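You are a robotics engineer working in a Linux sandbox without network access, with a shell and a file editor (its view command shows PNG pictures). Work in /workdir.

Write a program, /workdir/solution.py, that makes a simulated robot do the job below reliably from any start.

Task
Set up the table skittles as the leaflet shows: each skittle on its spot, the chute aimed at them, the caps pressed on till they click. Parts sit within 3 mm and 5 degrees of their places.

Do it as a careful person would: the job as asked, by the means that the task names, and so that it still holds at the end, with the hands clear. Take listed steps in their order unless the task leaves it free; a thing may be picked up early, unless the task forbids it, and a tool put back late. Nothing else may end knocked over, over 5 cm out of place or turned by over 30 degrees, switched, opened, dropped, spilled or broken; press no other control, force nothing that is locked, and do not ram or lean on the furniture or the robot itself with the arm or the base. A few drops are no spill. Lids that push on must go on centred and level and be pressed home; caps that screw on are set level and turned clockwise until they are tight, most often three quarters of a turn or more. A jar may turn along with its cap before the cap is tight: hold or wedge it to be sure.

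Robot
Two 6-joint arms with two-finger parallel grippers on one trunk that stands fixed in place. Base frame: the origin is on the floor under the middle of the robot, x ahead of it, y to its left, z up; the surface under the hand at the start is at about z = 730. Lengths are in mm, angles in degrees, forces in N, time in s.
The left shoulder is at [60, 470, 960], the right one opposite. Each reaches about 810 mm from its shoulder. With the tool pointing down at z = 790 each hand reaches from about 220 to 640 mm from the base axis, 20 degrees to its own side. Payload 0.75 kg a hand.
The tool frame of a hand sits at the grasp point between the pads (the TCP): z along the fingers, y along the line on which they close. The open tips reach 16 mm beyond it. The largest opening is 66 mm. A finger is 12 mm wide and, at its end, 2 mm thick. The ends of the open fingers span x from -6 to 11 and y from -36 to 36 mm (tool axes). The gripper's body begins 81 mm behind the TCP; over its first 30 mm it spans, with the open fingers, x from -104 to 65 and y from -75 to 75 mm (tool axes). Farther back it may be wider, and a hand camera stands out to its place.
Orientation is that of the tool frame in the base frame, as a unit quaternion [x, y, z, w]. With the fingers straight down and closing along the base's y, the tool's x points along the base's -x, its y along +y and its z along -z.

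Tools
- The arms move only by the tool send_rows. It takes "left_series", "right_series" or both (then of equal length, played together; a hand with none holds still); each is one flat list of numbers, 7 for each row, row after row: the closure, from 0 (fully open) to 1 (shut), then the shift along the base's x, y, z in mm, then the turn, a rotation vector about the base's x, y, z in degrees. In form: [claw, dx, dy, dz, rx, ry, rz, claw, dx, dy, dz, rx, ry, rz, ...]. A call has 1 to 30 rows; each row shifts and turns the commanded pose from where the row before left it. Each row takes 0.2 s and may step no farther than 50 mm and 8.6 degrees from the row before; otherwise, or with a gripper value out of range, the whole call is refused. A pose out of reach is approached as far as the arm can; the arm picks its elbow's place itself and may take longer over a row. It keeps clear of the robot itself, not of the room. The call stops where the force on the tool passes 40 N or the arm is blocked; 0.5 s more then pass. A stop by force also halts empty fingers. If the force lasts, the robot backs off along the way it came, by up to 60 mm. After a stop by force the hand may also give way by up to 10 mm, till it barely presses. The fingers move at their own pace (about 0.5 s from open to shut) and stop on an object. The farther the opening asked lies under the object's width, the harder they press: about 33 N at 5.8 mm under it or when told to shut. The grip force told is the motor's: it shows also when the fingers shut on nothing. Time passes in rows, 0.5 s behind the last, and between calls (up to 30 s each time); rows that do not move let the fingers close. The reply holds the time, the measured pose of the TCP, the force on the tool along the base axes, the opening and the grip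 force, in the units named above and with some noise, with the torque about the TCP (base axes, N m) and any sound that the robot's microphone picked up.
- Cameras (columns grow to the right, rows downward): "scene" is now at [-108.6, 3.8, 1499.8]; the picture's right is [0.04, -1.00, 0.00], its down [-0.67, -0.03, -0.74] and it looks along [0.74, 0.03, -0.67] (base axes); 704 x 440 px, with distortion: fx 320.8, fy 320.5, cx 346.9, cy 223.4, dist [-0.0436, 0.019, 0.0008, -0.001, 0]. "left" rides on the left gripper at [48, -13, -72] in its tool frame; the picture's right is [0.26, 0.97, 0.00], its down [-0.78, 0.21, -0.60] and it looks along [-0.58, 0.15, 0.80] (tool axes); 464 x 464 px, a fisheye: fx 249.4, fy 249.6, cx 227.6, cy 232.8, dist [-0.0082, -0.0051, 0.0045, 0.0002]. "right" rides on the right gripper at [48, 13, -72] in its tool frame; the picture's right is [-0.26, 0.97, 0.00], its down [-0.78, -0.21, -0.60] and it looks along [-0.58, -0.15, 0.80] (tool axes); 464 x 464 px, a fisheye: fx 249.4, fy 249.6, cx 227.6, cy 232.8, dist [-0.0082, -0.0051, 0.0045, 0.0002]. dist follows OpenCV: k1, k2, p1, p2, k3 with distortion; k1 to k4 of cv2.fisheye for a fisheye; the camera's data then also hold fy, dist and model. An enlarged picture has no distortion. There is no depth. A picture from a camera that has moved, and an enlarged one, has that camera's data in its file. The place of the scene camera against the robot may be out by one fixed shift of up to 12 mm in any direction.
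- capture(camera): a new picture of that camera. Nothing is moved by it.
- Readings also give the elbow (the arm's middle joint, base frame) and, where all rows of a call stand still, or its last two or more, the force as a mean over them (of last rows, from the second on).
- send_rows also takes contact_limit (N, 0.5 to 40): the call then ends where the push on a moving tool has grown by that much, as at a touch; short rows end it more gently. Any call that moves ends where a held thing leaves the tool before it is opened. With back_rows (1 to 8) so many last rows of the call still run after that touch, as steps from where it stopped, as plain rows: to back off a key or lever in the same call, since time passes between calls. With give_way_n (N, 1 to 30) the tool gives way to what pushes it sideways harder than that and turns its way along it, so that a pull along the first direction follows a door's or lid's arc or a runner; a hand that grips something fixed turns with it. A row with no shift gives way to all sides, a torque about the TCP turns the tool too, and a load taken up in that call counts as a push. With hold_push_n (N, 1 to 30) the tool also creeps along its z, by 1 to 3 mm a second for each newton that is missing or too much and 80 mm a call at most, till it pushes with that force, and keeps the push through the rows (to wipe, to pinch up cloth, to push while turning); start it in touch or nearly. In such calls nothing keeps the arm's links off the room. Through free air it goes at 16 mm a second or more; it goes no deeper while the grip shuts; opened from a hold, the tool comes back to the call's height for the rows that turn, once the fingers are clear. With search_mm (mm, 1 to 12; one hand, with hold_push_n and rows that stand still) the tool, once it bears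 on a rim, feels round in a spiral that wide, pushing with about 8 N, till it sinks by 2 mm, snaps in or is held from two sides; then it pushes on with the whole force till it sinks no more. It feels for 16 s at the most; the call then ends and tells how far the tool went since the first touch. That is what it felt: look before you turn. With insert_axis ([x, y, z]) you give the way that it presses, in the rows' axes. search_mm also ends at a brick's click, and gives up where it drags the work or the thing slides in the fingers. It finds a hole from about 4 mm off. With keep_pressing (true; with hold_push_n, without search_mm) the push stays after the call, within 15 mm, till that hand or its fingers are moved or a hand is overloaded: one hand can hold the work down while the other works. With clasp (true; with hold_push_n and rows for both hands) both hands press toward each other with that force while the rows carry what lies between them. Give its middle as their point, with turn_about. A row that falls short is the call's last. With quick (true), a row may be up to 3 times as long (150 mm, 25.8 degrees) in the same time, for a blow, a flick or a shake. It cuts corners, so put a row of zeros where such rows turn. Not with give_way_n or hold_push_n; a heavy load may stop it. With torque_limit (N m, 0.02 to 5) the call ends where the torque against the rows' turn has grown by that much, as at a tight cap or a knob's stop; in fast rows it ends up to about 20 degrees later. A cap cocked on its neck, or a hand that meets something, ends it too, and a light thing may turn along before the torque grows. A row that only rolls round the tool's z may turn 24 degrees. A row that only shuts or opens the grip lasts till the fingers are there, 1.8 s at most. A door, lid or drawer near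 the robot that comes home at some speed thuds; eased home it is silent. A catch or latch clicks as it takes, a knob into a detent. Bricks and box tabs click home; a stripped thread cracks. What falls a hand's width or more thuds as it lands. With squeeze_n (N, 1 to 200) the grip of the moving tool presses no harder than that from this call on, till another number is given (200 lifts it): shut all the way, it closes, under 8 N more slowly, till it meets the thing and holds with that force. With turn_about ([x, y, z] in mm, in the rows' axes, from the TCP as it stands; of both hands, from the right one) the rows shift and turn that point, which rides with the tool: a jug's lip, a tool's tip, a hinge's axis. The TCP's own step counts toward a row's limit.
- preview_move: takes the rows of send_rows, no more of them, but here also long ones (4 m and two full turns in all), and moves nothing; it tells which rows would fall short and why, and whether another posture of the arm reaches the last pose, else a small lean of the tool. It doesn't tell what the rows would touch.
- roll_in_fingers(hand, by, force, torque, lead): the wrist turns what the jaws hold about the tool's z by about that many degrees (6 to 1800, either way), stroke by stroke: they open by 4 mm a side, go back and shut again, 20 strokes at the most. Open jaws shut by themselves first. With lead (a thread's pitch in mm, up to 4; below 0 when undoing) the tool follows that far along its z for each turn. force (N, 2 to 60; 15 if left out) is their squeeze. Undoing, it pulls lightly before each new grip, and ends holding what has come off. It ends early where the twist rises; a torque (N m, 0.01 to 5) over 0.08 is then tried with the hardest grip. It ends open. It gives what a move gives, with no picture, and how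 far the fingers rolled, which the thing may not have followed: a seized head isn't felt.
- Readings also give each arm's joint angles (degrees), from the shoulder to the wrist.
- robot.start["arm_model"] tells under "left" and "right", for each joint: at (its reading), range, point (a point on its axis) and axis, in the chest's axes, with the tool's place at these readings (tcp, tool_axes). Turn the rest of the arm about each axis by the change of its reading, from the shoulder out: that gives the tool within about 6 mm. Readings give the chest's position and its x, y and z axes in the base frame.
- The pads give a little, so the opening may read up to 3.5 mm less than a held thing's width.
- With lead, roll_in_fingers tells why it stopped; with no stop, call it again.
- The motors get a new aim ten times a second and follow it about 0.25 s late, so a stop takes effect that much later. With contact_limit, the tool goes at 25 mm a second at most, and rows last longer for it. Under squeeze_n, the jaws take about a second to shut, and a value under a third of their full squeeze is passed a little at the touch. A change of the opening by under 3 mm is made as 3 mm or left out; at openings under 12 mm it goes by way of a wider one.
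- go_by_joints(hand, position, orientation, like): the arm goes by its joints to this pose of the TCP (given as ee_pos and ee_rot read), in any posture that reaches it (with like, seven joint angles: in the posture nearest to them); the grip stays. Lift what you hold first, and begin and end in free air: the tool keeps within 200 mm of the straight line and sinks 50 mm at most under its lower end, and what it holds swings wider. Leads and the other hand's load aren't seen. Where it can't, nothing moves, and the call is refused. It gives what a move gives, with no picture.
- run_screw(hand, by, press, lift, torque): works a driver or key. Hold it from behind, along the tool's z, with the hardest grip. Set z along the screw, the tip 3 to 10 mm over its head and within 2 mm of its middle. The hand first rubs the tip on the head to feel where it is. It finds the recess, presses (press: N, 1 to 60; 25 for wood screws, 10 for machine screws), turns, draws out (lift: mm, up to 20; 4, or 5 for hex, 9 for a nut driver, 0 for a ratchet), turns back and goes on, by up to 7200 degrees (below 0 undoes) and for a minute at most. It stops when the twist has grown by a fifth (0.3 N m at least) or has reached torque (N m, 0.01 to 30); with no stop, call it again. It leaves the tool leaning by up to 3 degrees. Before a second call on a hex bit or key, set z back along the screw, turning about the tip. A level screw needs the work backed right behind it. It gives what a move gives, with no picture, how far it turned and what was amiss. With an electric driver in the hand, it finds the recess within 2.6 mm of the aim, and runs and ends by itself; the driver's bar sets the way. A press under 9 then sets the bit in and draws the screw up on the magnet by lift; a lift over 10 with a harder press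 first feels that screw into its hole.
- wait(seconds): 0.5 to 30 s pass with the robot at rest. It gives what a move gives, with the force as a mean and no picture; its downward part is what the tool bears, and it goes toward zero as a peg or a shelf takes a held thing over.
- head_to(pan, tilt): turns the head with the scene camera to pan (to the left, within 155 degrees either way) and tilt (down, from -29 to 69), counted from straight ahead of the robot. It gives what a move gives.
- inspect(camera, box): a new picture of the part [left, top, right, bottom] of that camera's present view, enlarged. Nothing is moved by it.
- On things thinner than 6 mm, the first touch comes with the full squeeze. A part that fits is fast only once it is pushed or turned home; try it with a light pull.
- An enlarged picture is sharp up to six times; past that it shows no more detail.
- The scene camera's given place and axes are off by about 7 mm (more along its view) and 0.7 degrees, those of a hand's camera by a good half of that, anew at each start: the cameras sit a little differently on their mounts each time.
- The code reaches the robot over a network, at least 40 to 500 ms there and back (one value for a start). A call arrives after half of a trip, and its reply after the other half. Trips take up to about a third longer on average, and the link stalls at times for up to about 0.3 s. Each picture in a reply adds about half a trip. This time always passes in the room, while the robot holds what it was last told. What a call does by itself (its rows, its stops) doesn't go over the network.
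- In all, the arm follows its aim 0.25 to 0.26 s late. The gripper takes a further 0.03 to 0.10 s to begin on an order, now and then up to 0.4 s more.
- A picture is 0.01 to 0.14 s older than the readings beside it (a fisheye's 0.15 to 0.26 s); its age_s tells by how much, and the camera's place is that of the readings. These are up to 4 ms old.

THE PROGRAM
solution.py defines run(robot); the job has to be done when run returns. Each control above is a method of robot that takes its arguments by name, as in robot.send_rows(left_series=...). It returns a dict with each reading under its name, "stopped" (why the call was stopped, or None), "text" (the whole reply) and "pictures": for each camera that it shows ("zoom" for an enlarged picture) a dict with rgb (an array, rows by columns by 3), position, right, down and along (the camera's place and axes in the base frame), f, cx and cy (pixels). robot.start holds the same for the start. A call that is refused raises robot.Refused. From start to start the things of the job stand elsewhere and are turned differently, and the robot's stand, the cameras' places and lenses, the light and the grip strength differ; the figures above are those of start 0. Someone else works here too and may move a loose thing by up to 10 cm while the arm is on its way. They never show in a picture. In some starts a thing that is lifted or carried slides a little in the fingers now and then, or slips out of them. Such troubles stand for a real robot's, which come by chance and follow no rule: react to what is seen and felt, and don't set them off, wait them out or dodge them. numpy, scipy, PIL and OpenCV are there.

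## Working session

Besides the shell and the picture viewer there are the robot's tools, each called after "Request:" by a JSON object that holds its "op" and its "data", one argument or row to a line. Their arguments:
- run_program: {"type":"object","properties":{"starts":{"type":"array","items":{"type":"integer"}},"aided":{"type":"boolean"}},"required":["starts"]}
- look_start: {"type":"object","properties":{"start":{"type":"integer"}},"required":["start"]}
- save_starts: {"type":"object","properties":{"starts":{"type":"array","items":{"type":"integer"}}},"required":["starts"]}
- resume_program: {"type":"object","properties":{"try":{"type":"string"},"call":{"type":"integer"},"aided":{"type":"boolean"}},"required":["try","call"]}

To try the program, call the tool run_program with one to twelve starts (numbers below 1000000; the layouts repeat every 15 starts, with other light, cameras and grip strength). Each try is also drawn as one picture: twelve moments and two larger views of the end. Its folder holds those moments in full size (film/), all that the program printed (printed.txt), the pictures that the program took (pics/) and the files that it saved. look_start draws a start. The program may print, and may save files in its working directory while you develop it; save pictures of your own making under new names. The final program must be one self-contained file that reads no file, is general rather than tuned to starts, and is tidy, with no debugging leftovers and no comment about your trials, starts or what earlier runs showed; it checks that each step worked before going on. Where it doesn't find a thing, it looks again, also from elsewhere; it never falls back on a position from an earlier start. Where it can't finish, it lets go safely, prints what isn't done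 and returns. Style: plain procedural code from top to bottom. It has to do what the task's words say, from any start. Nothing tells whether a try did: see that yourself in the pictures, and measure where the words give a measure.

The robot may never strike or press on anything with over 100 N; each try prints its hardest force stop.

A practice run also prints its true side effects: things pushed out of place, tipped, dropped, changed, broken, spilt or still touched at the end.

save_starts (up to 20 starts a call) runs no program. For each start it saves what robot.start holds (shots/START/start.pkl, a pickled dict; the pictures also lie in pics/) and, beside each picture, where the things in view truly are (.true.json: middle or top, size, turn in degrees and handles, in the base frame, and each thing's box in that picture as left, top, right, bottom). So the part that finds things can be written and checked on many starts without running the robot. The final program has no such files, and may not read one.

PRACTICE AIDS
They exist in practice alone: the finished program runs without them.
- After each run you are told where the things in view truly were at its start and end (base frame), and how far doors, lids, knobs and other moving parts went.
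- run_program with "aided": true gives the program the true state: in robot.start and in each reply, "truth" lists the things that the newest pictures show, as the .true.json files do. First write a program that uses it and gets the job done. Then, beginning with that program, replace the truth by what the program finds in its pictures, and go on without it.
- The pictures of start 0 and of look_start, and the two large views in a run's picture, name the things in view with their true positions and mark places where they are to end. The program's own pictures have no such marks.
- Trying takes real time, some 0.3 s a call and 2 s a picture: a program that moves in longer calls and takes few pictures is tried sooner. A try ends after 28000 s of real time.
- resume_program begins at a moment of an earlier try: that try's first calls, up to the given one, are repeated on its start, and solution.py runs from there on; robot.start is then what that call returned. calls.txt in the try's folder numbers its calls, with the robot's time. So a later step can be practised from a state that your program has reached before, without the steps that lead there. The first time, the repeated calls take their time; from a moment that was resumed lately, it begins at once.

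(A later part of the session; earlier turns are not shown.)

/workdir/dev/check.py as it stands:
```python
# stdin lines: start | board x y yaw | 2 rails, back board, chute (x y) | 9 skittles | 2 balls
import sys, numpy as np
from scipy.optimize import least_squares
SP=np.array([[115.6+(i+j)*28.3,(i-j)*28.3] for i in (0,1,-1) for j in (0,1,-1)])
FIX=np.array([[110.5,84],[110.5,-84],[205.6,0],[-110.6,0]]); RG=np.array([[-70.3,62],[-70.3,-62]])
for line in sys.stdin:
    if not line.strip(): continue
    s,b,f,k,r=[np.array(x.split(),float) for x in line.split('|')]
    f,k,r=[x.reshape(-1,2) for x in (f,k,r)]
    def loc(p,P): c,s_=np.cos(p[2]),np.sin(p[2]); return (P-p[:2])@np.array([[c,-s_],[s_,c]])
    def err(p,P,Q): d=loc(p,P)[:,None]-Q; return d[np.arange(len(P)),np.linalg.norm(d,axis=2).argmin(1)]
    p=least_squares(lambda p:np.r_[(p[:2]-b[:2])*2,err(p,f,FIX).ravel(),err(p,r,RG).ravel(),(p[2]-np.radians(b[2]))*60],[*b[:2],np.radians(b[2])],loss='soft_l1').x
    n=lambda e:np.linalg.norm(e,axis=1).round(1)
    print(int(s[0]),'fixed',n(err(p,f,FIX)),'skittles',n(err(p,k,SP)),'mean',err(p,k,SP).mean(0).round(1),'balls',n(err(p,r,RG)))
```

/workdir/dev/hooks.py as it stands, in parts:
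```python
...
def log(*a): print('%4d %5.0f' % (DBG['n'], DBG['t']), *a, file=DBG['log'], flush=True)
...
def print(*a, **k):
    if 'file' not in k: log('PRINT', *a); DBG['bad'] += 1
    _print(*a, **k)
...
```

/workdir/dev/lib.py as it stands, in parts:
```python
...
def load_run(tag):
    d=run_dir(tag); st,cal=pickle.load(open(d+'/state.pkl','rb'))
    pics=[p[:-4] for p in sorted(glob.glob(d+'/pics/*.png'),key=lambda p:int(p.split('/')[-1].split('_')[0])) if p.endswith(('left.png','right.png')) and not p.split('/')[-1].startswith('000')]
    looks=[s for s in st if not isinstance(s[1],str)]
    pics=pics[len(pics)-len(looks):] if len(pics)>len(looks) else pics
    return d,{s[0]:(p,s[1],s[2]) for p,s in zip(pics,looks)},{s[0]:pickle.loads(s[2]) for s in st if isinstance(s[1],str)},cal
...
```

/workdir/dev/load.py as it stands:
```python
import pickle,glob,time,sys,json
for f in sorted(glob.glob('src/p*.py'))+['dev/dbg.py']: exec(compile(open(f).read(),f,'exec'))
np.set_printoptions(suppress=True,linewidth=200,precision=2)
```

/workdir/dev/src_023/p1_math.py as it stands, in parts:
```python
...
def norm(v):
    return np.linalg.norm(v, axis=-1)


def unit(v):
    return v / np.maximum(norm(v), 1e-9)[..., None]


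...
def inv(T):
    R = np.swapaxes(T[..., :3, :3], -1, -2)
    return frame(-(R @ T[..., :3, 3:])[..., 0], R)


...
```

```bash
cd /workdir && export OMP_NUM_THREADS=1 OPENBLAS_NUM_THREADS=1 && cat > dev/t67.py <<'EOF'
# truth at the end against the post-release measurement, skittles; and re-picks without a complaint
exec(open('dev/lib.py').read())
exec(open('dev/check.py').read().split('for line in sys.stdin')[0])
def loc(p,P): c,s_=np.cos(p[2]),np.sin(p[2]); return (P-p[:2])@np.array([[c,-s_],[s_,c]])
def err(p,P,Q): d=loc(p,P)[:,None]-Q; return d[np.arange(len(P)),np.linalg.norm(d,axis=2).argmin(1)]
rows=[]
for tag in sys.argv[1:]:
  for line in open('dev/truth%s.txt'%tag):
    s,b,f,k,r=[np.array(x.split(),float) for x in line.split('|')]; f,k,r=[x.reshape(-1,2) for x in (f,k,r)]
    p=least_squares(lambda p:np.r_[(p[:2]-b[:2])*2,err(p,f,FIX).ravel(),err(p,r,RG).ravel(),(p[2]-np.radians(b[2]))*60],[*b[:2],np.radians(b[2])],loss='soft_l1').x
    K=loc(p,k); d,looks,worlds,cal=load_run('%s_start%d'%(tag,s[0])); last={}
    for l in open(d+'/log.txt'):
        if 'PLACED' in l and 'skittle' in l:
            n=int(l.split()[0]); items=looks[n][2]
            B=[x for x in items if x[0]=='board'][-1][2]; S=[x for x in items if 'skittle' in x[0]][-1][2]
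            after=(inv(B)@S)[:2,3]; j=norm(SP-after).argmin()
            if j in last: print('replaced',tag,s,last[j][0],n)
            last[j]=(n,after-SP[j],K[norm(K-SP[j]).argmin()]-SP[j],unit(after-inv(B)[:2,3]))
    for j,(n,a,t,u) in last.items(): rows.append([s[0],n,j,*a,*t,norm(a),norm(t),norm(t-a),(t-a)@u])
R=np.array(rows); np.set_printoptions(precision=1)
print(len(R),'diff sd',(R[:,5:7]-R[:,3:5]).std(0),'mean',(R[:,5:7]-R[:,3:5]).mean(0),'along view %.2f %.2f'%(R[:,-1].mean(),R[:,-1].std())); print(R[(R[:,9]>1.4)|(R[:,8]>2.3)])
EOF
python dev/t67.py 023 025
```

```text
replaced 025 [110.] 524 549
126 diff sd [0.5 0.4] mean [-0.7 -0.1] along view 0.23 0.66
[[  99.   479.     5.    -0.7   -0.1   -2.3    0.1    0.7    2.3    1.6    1.4]
 [ 101.   457.     5.    -0.4   -0.6   -1.8   -1.2    0.7    2.1    1.5    1.3]
 [ 102.   533.     8.    -0.8    1.9   -1.9    1.6    2.     2.5    1.2   -0.8]
 [ 102.   736.     6.    -0.9    1.4   -2.4    0.7    1.6    2.5    1.7   -1.7]
 [ 108.   780.     4.     0.2    0.4   -1.3    0.5    0.5    1.4    1.4    0.2]
 [ 109.   603.     2.     1.2    1.1   -0.1    1.7    1.7    1.7    1.5    0.8]
 [ 112.   673.     0.    -0.3   -1.    -1.3   -2.     1.1    2.4    1.4    1.3]
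 [ 103.   545.     5.     1.9   -0.5    0.3    0.     2.     0.3    1.7   -0.8]
 [ 103.   739.     3.     1.1   -0.7   -0.4   -1.1    1.3    1.2    1.6    0.3]
 [ 103.   818.     0.     0.8   -1.4   -0.5   -2.4    1.6    2.5    1.6    1.2]
 [ 103.   870.     6.     0.6    0.    -0.7   -0.7    0.6    1.     1.5    1. ]
 [ 103.  1008.     1.     0.9   -0.5   -0.2   -1.5    1.     1.5    1.5    1.3]
 [ 105.   519.     5.    -0.3   -0.6   -1.6   -1.2    0.6    2.     1.5    1.2]
 [ 106.   408.     5.     0.    -0.    -1.6    0.6    0.     1.7    1.7   -1.7]
 [ 106.   638.     0.     1.3   -0.8   -0.3   -1.8    1.5    1.8    1.9    1.5]
 [ 110.  1137.     8.    -2.1   -0.5   -3.1   -1.2    2.2    3.3    1.2    0.4]
 [ 110.  1389.     4.     1.5    0.8    1.7    1.7    1.7    2.4    0.9    0.9]
 [ 111.   529.     3.    -0.9   -1.5   -2.    -1.3    1.7    2.4    1.1    0.8]
 [ 111.   578.     8.    -1.8    0.9   -2.7    0.6    2.     2.8    1.    -0.9]]
```

```bash
cd /workdir && ls && wc -l src/* && cat dev/check.py && cat build.sh
```

```text
__pycache__
build.sh
dev
mont.py
pics
runs
shots
solution.py
src
start0
v
   93 src/p1_math.py
  300 src/p2_shapes.py
  199 src/p3_vision.py
  176 src/p4_arm.py
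  219 src/p5_find.py
  247 src/p6_plan.py
  179 src/p7_survey.py
  329 src/p8_skills.py
  100 src/p9_main.py
 1842 total
# stdin lines: start | board x y yaw | 2 rails, back board, chute (x y) | 9 skittles | 2 balls
import sys, numpy as np
from scipy.optimize import least_squares
SP=np.array([[115.6+(i+j)*28.3,(i-j)*28.3] for i in (0,1,-1) for j in (0,1,-1)])
FIX=np.array([[110.5,84],[110.5,-84],[205.6,0],[-110.6,0]]); RG=np.array([[-70.3,62],[-70.3,-62]])
for line in sys.stdin:
    if not line.strip(): continue
    s,b,f,k,r=[np.array(x.split(),float) for x in line.split('|')]
    f,k,r=[x.reshape(-1,2) for x in (f,k,r)]
    def loc(p,P): c,s_=np.cos(p[2]),np.sin(p[2]); return (P-p[:2])@np.array([[c,-s_],[s_,c]])
    def err(p,P,Q): d=loc(p,P)[:,None]-Q; return d[np.arange(len(P)),np.linalg.norm(d,axis=2).argmin(1)]
    p=least_squares(lambda p:np.r_[(p[:2]-b[:2])*2,err(p,f,FIX).ravel(),err(p,r,RG).ravel(),(p[2]-np.radians(b[2]))*60],[*b[:2],np.radians(b[2])],loss='soft_l1').x
    n=lambda e:np.linalg.norm(e,axis=1).round(1)
    print(int(s[0]),'fixed',n(err(p,f,FIX)),'skittles',n(err(p,k,SP)),'mean',err(p,k,SP).mean(0).round(1),'balls',n(err(p,r,RG)))
#!/bin/sh
cd /workdir && cat src/p[1-9]_*.py > solution.py && if [ -n "$1" ]; then cat dev/hooks.py >> solution.py; fi; if [ -n "$2" ]; then cat $2 >> solution.py; fi; python -m py_compile solution.py && wc -l solution.py
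```

```bash
cd /workdir && cat src/p1_math.py src/p2_shapes.py
```

```text
"""Sets up the table skittles in the leaflet's order: rails, caps, chute, back board, skittles, balls.

Every part is found by fitting a model of its edges to the pictures. The hand cameras steer each grip
and each placing; a part that one hand cannot take all the way is set down and taken up again.
Lengths are in mm, angles in radians, poses are 4 x 4 matrices.
"""
import cv2
import numpy as np
from scipy.ndimage import maximum_filter1d, minimum_filter1d
from scipy.optimize import least_squares
from scipy.spatial import ConvexHull
from scipy.spatial.transform import Rotation

TABLE = 730.0
DEG = np.pi / 180
UP = np.array([0.0, 0.0, 1.0])
DOWN = np.diag([-1.0, 1.0, -1.0])
SIDE = {'left': 1, 'right': -1}


class Trouble(Exception):
    """A step did not work."""


# ---------------------------------------------------------------- poses

def norm(v):
    return np.linalg.norm(v, axis=-1)


def unit(v):
    return v / np.maximum(norm(v), 1e-9)[..., None]


def rot(axis, angle):
    """Rotation matrices about the x, y or z axis (0, 1, 2)."""
    angle = np.asarray(angle, float)
    i, j = (axis + 1) % 3, (axis + 2) % 3
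    R = np.zeros(angle.shape + (3, 3))
    R[..., axis, axis] = 1
    R[..., i, i] = R[..., j, j] = np.cos(angle)
    R[..., j, i] = np.sin(angle)
    R[..., i, j] = -np.sin(angle)
    return R


def frame(p=(0, 0, 0), R=np.eye(3)):
    p = np.asarray(p, float)
    T = np.zeros(np.broadcast_shapes(p.shape[:-1], R.shape[:-2]) + (4, 4))
    T[..., :3, :3], T[..., :3, 3], T[..., 3, 3] = R, p, 1
    return T


def inv(T):
    R = np.swapaxes(T[..., :3, :3], -1, -2)
    return frame(-(R @ T[..., :3, 3:])[..., 0], R)


def put(T, points):
    return np.asarray(points, float) @ np.swapaxes(T[..., :3, :3], -1, -2) + (
        T[..., None, :3, 3] if T.ndim > 2 else T[:3, 3])


def twist(d):
    """The pose of a shift and a rotation vector."""
    return frame(d[:3], Rotation.from_rotvec(d[3:]).as_matrix())


def untwist(T):
    return np.r_[T[:3, 3], Rotation.from_matrix(T[:3, :3]).as_rotvec()]


def shifted(T, d):
    return frame(d) @ T


def heading(T):
    return np.arctan2(T[1, 0], T[0, 0])


def lean(T):
    return np.arccos(np.clip(T[..., 2, 2], -1, 1))


def spread(sigmas, at=np.eye(4)):
    """Covariance of a twist whose independent parts (mm and degrees) act in the frame `at`."""
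    R, p = at[:3, :3], at[:3, 3]
    A = np.block([[R, np.cross(p, R.T).T], [np.zeros((3, 3)), R]])
    return (A * (np.asarray(sigmas) * [1, 1, 1, DEG, DEG, DEG]) ** 2) @ A.T


def lattice(*axes):
    return np.stack(np.meshgrid(*axes, indexing='ij'), -1).reshape(-1, len(axes))
# ---------------------------------------------------------------- shapes

# Bounds of log(red / green), log(blue / green) and brightness, and how far gloss may shift the first two from close by.
COLOURS = {
    'any': (-9, 9, -9, 9, -99, 999, 0),
    'table': (-0.6, 0.03, 0.0, 0.7, -99, 999, 0),
    'wood': (0.08, 0.62, -0.85, -0.2, 25, 999, 0.08),
    'pale': (0.02, 0.42, -0.68, -0.1, 30, 999, 0.08),
    'brown': (0.3, 1.0, -0.8, -0.03, 12, 999, 0.13),
    'red': (0.62, 9, -0.55, 0.45, 20, 999, 0.22),
    'green': (-9, -0.25, -0.9, -0.03, 15, 999, 0.17),
    'white': (-0.12, 0.18, -0.3, 0.1, 55, 999, 0.13),
    'cream': (-0.12, 0.18, -0.3, 0.1, 45, 999, 0.35),
    'brass': (-0.1, 0.75, -9, -0.3, 10, 999, 0),
    'gold': (-0.3, 1.0, -9, -0.63, 10, 999, 0),
    'sheen': (-0.5, 1.5, -9, 0.0, -99, 999, 0),
    'dull': (-9, 9, -0.7, 9, -99, 999, 0),
    'ink': (0.08, 0.9, -0.85, -0.1, 10, 235, 0),
    'finger': (-0.2, 0.4, -0.55, 0.3, -99, 150, 0),
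}
COLOUR = {name: i for i, name in enumerate(COLOURS)}
BOUNDS = np.array(list(COLOURS.values()), np.float32)


def new_shape(colour):
    """Convex solids with their corners, and edge samples.

    A sample is a point, its tangent, its outward direction, the normals of the two faces that meet there,
    the colours inside and outside, and whether it also shows when both faces are seen.
    """
    return {'colour': COLOUR[colour], 'solids': [], 'corners': [], 'edges': np.zeros((0, 18)), 'cones': []}


def add_edges(shape, P, tangent, out, n1, n2, inside, outside='any', crease=False):
    columns = [np.broadcast_to(c, P.shape) for c in (P, tangent, out, n1, n2)]
    marks = np.tile([COLOUR[inside], COLOUR[outside], crease], (len(P), 1))
    shape['edges'] = np.vstack([shape['edges'], np.hstack(columns + [marks])])


def along(a, b, step):
    n = max(2, round(norm(b - a) / step))
    return a + (np.arange(n)[:, None] + 0.5) / n * (b - a)


def ring(n):
    angle = (np.arange(n) + 0.5) * 2 * np.pi / n
    return np.c_[np.cos(angle), np.sin(angle), np.zeros(n)]


def box(x0, x1, y0, y1, z0, z1):
    return np.array([(x, y, z) for x in (x0, x1) for y in (y0, y1) for z in (z0, z1)], float)


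def add_solid(shape, corners):
    planes = ConvexHull(corners).equations
    shape['solids'].append(planes[np.unique(planes.round(4) + 0.0, axis=0, return_index=True)[1]])
    shape['corners'].append(corners)


def add_block(shape, corners, colour, step, crease=True):
    add_solid(shape, corners)
    hull = ConvexHull(corners)
    for i, others in enumerate(hull.neighbors):
        for j in others[others > i]:
            n1, n2 = hull.equations[i, :3], hull.equations[j, :3]
            if n1 @ n2 < 0.95:
                a, b = corners[np.intersect1d(hull.simplices[i], hull.simplices[j])]
                add_edges(shape, along(a, b, step), unit(b - a), unit(n1 + n2), n1, n2, colour, crease=crease)


def add_turned(shape, foot, profile, colours, step, splits=(), count=20):
    """A body of revolution from (radius, height) pairs; it is convex between the splits."""
    profile = np.array(profile, float)
    closed = np.vstack([(0, profile[0, 1]), profile, (0, profile[-1, 1])])
    normals = unit(np.diff(closed, axis=0)[:, ::-1] * [1, -1])
    radial = ring(count)
    for i, (r, z) in enumerate(profile):
        if i not in splits:
            n1, n2 = [radial * n[0] + UP * n[1] for n in normals[i:i + 2]]
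            add_edges(shape, foot + r * radial + z * UP, np.cross(UP, radial), unit(n1 + n2), n1, n2, *colours)
    for i in range(len(profile) - 1):
        if norm(profile[i + 1] - profile[i]) > 0.9 * step:
            for r, z in along(profile[i], profile[i + 1], step):
                shape['cones'].append((*foot, r, z, *normals[i + 1], *map(COLOUR.get, colours)))
    ends = [0, *splits, len(profile) - 1]
    for a, b in zip(ends, ends[1:]):
        add_solid(shape, np.vstack([foot + r * ring(10) + z * UP for r, z in profile[a:b + 1]]))


def add_disc(shape, middle, radius, inside, outside, count=12):
    radial = ring(count)
    add_edges(shape, middle + radius * radial, np.cross(UP, radial), radial, UP, UP, inside, outside, True)


def add_line(shape, a, b, out, inside, outside):
    a, b = np.array(a, float), np.array(b, float)
    add_edges(shape, along(a, b, 7), unit(b - a), out, UP, UP, inside, outside, True)


def finish(shape):
    """Drops the samples that lie on seams between solids, and notes the shape's extent."""
    edges = shape['edges']
    keep = np.ones(len(edges), bool)
    for planes in shape['solids']:
        for normal in (edges[:, 9:12], edges[:, 12:15]):
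            keep &= ((edges[:, :3] + 0.3 * normal) @ planes[:, :3].T + planes[:, 3]).max(1) > 0.05
    points = np.vstack(shape['corners'])
    shape['edges'], shape['cones'] = edges[keep], np.array(shape['cones']).reshape(-1, 9)
    shape['low'], shape['high'] = points.min(0), points.max(0)
    shape['middle'] = (shape['low'] + shape['high']) / 2
    shape['radius'] = norm(points - shape['middle']).max()
    return shape


DECK = TABLE + 18
SPOTS = [np.array([115.6 + (i + j) * 28.3, (i - j) * 28.3, 0]) for i in (0, 1, -1) for j in (0, 1, -1)]
RAIL_PINS = [np.array([x, y, 0]) for y in (84.0, -84.0) for x in (20.5, 200.5)]
BACK_PINS = [np.array([205.6, y, 0]) for y in (50.0, -50.0)]
CHUTE_PIN = np.array([-165.3, 0, 0])
CHUTE_HOLE = np.array([-54.7, 0, 0])
RINGS = [np.array([-70.3, y, 0]) for y in (62.0, -62.0)]


def add_diamond(shape, middle):
    for spot in SPOTS:
        add_disc(shape, spot - SPOTS[0] + middle, 9.15, 'red' if spot is SPOTS[0] else 'white', 'green')
    for a in (-1, 1):
        for b in (-1, 1):
            add_line(shape, middle + (72 * a, 0, 0), middle + (0, 72 * b, 0), unit(np.array([a, b, 0])), 'green', 'wood')


def diamond_shape():
    shape = new_shape('red')
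    add_diamond(shape, np.zeros(3))
    add_solid(shape, box(-50, 50, -50, 50, -0.1, 0))
    return finish(shape)


def board_shape():
    shape = new_shape('wood')
    add_block(shape, box(-219.6, 219.6, -94.3, 94.3, -15, 0), 'wood', 7, False)
    add_diamond(shape, SPOTS[0])
    for a in (-1, 1):
        add_line(shape, (-14.4 + 1.2 * a, -84, 0), (-14.4 + 1.2 * a, 84, 0), np.array([a, 0, 0]), 'ink', 'wood')
    for middle in RINGS:
        add_turned(shape, middle, [(12, 0), (12, 4.5)], ('brass', 'any'), 9)
    for pins, top in ((RAIL_PINS, 39.8), ([*BACK_PINS, CHUTE_PIN], 29.5)):
        for pin in pins:
            add_turned(shape, pin, [(3.8, 0), (3.8, top - 1.5), (2.3, top)], ('brass', 'any'), 5, count=10)
    return finish(shape)


def bar_shape(half, height, hole, colour):
    shape = new_shape(colour)
    add_block(shape, box(-half, half, -9, 9, 0, height), colour, 5)
    for x in (-hole, hole):
        add_disc(shape, np.array([x, 0, height]), 4.75, 'any', colour)
    return finish(shape)


def chute_shape():
    shape = new_shape('red')
    side = [(-70.5, 0), (-70.5, 55.8), (-39.2, 55.8), (70.5, 1.3), (70.5, 0)]
    add_block(shape, np.array([(x, y, z) for x, z in side for y in (-19, 19)]), 'red', 5)
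    lip = [(-39.2, 55.8), (-38.8, 63.3), (70.5, 9.1), (70.5, 1.3)]
    for a in (-1, 1):
        add_block(shape, np.array([(x, a * y, z) for x, z in lip for y in (13.3, 19)]), 'red', 5)
    add_disc(shape, CHUTE_HOLE + 55.8 * UP, 4.75, 'any', 'red')
    return finish(shape)


def round_shape(profile, colour, step, splits=(), edge=None):
    shape = new_shape(colour)
    add_turned(shape, np.zeros(3), profile, edge or (colour, 'any'), step, splits, 24)
    return finish(shape)


def fingers_shape(opening):
    shape = new_shape('finger')
    end = np.vstack([box(-1.2, 8.7, -0.1, 1.6, 16, 16)[::2], box(-21.3, 19.8, 5.5, 25.2, -39, -39)[::2]])
    for a in (-1, 1):
        add_block(shape, (end + [0, opening / 2, 0]) * [1, a, 1], 'finger', 1.5, False)
        add_solid(shape, (box(-27, 27, 5, 27, -81, -39) + [0, opening / 2, 0]) * [1, a, 1])
    shape['edges'] = shape['edges'][shape['edges'][:, 2] > -25]
    return finish(shape)


def hand_points(opening):
    """Points on the gripper's skin, in the tool frame."""
    points = []
    for s in np.r_[0:0.5:0.06, 0.5:1.01:0.125]:
        xs = np.linspace(-1.2 - 20 * s, 8.7 + 11 * s, 3 + int(4 * s))
        ys = opening / 2 + np.array([5.5 * s, 1.6 + 23.6 * s])
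        points.append(lattice(xs, np.r_[ys, -ys], [16 - 55 * s]))
    for *ends, step in ((-27, 27, opening / 2 + 5, opening / 2 + 27, -81, -45, 10), (-32, 26, 0, 75, -100, -81, 9.5),
                        (-104, -60, 0, 23, -128, -86, 9), (-60, -32, 0, 14, -130, -100, 14), (38, 66, 0, 27, -88, -62, 9),
                        (-38, 45, 0, 32, -160, -100, 16), (-45, 45, 0, 45, -245, -160, 23)):
        low, high = np.array(ends[::2]), np.array(ends[1::2])
        block = lattice(*[np.linspace(a, b, 2 + int((b - a) / step)) for a, b in zip(low, high)])
        block = block[(block[:, 0] == low[0]) | (block[:, 0] == high[0]) | (block[:, 1] == high[1]) | (block[:, 2] == high[2])]
        points += [block, block[block[:, 1] > 0] * [1, -1, 1]]
    return np.vstack(points)


STEEP = np.array([-50, -45, -41, -37, -32, -25, -17, -8, 0, 8, 17, 25, 32, 37, 41, 45, 50]) * DEG
BOTH = (0, np.pi)
FLAT = np.outer([-1, 1], [37, 41, 45, 50, 55, 65, 78, 90, 102, 114, 125, 135, 143]).ravel() * DEG


def grips(points, depth, pitches=STEEP, flips=(0,), rolls=(0,)):
    """Tool poses in a part's frame that close along its y on points (x, z), `depth` mm behind the finger tips."""
    return np.array([frame((x, 0, z), rot(2, flip) @ rot(1, pitch) @ DOWN @ rot(2, roll)) @ frame((-PAD, 0, depth - 16))
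                     for x, z in points for flip in flips for pitch in pitches for roll in rolls])


def new_jaws(width, play, holds):
    opening = min(width + play, 66)
    return {'width': width, 'opening': opening, 'hand': hand_points(opening), 'grips': holds}


def jaws_for(kind, hold):
    """The fingers close either along a part's y or, if it lies on its side, along its z."""
    return KINDS[kind]['jaws'][int(abs(hold[2, 1]) > 0.9)]


def new_kind(shape, count, turns, jaws, rests, marks, handle=(0, 75)):
    """A kind of part: its symmetries about z, the grips on it, how it can rest, and the points that must meet.

    The handle is the best x for a grip, and how far from there a grip is still fair.
    """
    poses = []
    for R in [np.eye(3), *rests]:
        middle = R @ shape['middle']
        poses.append(frame((-middle[0], -middle[1], -(np.vstack(shape['corners']) @ R[2]).min()), R))
    return {'shape': shape, 'count': count, 'jaws': jaws, 'grips': np.vstack([pair['grips'] for pair in jaws]),
            'round': turns > 2, 'turns': frame(R=rot(2, np.arange(turns) * 2 * np.pi / turns)),
            'rests': poses, 'marks': np.array(marks, float), 'handle': handle}


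def bar_kind(half, height, hole, colour, count, points):
    """A bar that has fallen on its side is righted by way of standing on its end."""
    sideways = frame(height / 2 * UP, ON_SIDE.T) @ grips([(x * hole, 2) for x in (-1, -0.6, 0, 0.6, 1)], 5, flips=BOTH)
    return new_kind(bar_shape(half, height, hole, colour), count, 2,
                    [new_jaws(18, 20, grips(points, 8)), new_jaws(height, 18, sideways)],
                    [ON_SIDE, ON_END], [(-hole, 0, 0), (hole, 0, 0)])


def chute_kind():
    holds = grips([(-56, 42), (-44, 42), (-27, 40), (-8, 33), (10, 25), (28, 17), (0, 14)], 8, flips=BOTH)
    sideways = np.vstack([frame(27.9 * UP, R) @ grips([(-54, 13), (-59, 13)], 4, flips=BOTH) for R in (ON_SIDE, ON_SIDE.T)])
    return new_kind(chute_shape(), 1, 1, [new_jaws(38, 20, holds), new_jaws(56, 10, sideways)],
                    [ON_SIDE, ON_SIDE.T, ON_END], [CHUTE_HOLE, (0, 0, 0)], (-43, 30))


def skittle_kind(colour, count):
    profile = [(8.35, 0), (11, 21), (10.75, 24.5), (5.3, 50.3), (7.55, 61), (7.4, 66.2), (3.1, 72)]
    holds = np.vstack([grips([(0, 63)], 8), grips([(0, 23)], 5, STEEP[4:-4]), grips([(0, 23)], 4, FLAT)])
    return new_kind(round_shape(profile, colour, 2.5, (3,)), count, 24, [new_jaws(18, 16, holds)],
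                    [rot(1, 94.7 * DEG)], [(0, 0, 0)])


def cap_kind():
    shape = round_shape([(8, 0), (7.9, 14.9), (4.5, 18.5)], 'gold', 1.5, edge=('sheen', 'dull'))
    holds = np.vstack([grips([(0, 9.5)], 5), grips([(0, 9)], 3, FLAT)])
    endways = frame(9.25 * UP, ON_SIDE.T) @ grips([(0, 0)], 3, [0], BOTH)
    return new_kind(shape, 4, 24, [new_jaws(16, 16, holds), new_jaws(18.5, 12, endways)], [rot(1, np.pi / 2)], [(0, 0, 0)])


def ball_kind():
    profile = [(14 * np.sin(a), 14 - 14 * np.cos(a)) for a in np.linspace(0.15, np.pi - 0.15, 15)]
    holds = grips([(0, 14)], 5, rolls=np.arange(-36, 37, 12) * DEG)
    return new_kind(round_shape(profile, 'white', 2.5, edge=('cream', 'any')), 2, 24, [new_jaws(28, 16, holds)], [], [(0, 0, 14)])


def new_slot(step, kind, place, entry=0.0, yaw=0.0):
    """Where a part belongs on the board. It meets its pins `entry` mm above there."""
    return {'step': step, 'kind': kind, 'T': frame(place, rot(2, yaw)), 'entry': entry}


PAD = 3.7
PINCH = frame((PAD, 0, 8))
BOARD, DIAMOND = board_shape(), diamond_shape()
ON_SIDE, ON_END = rot(0, np.pi / 2), rot(1, -np.pi / 2)
KINDS = {
    'rail': bar_kind(106, 30, 90, 'brown', 2, [(x, z) for x in range(-90, 91, 18) for z in (20, 24)]),
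    'back board': bar_kind(73, 50, 50, 'green', 1, [(x, 38) for x in range(-60, 61, 15)]),
    'chute': chute_kind(),
    'red skittle': skittle_kind('red', 1),
    'pale skittle': skittle_kind('pale', 8),
    'ball': ball_kind(),
    'cap': cap_kind(),
}
SLOTS = [
    *[new_slot(2, 'rail', (a + b) / 2, 40) for a, b in (RAIL_PINS[:2], RAIL_PINS[2:])],
    *[new_slot(3, 'cap', pin + 30 * UP, 10) for pin in RAIL_PINS],
    new_slot(4, 'chute', CHUTE_PIN - CHUTE_HOLE, 30),
    new_slot(4, 'back board', np.mean(BACK_PINS, 0), 30, np.pi / 2),
    *[new_slot(5, 'red skittle' if spot is SPOTS[0] else 'pale skittle', spot) for spot in SPOTS],
    *[new_slot(6, 'ball', middle + 2.4 * UP) for middle in RINGS],
]
```

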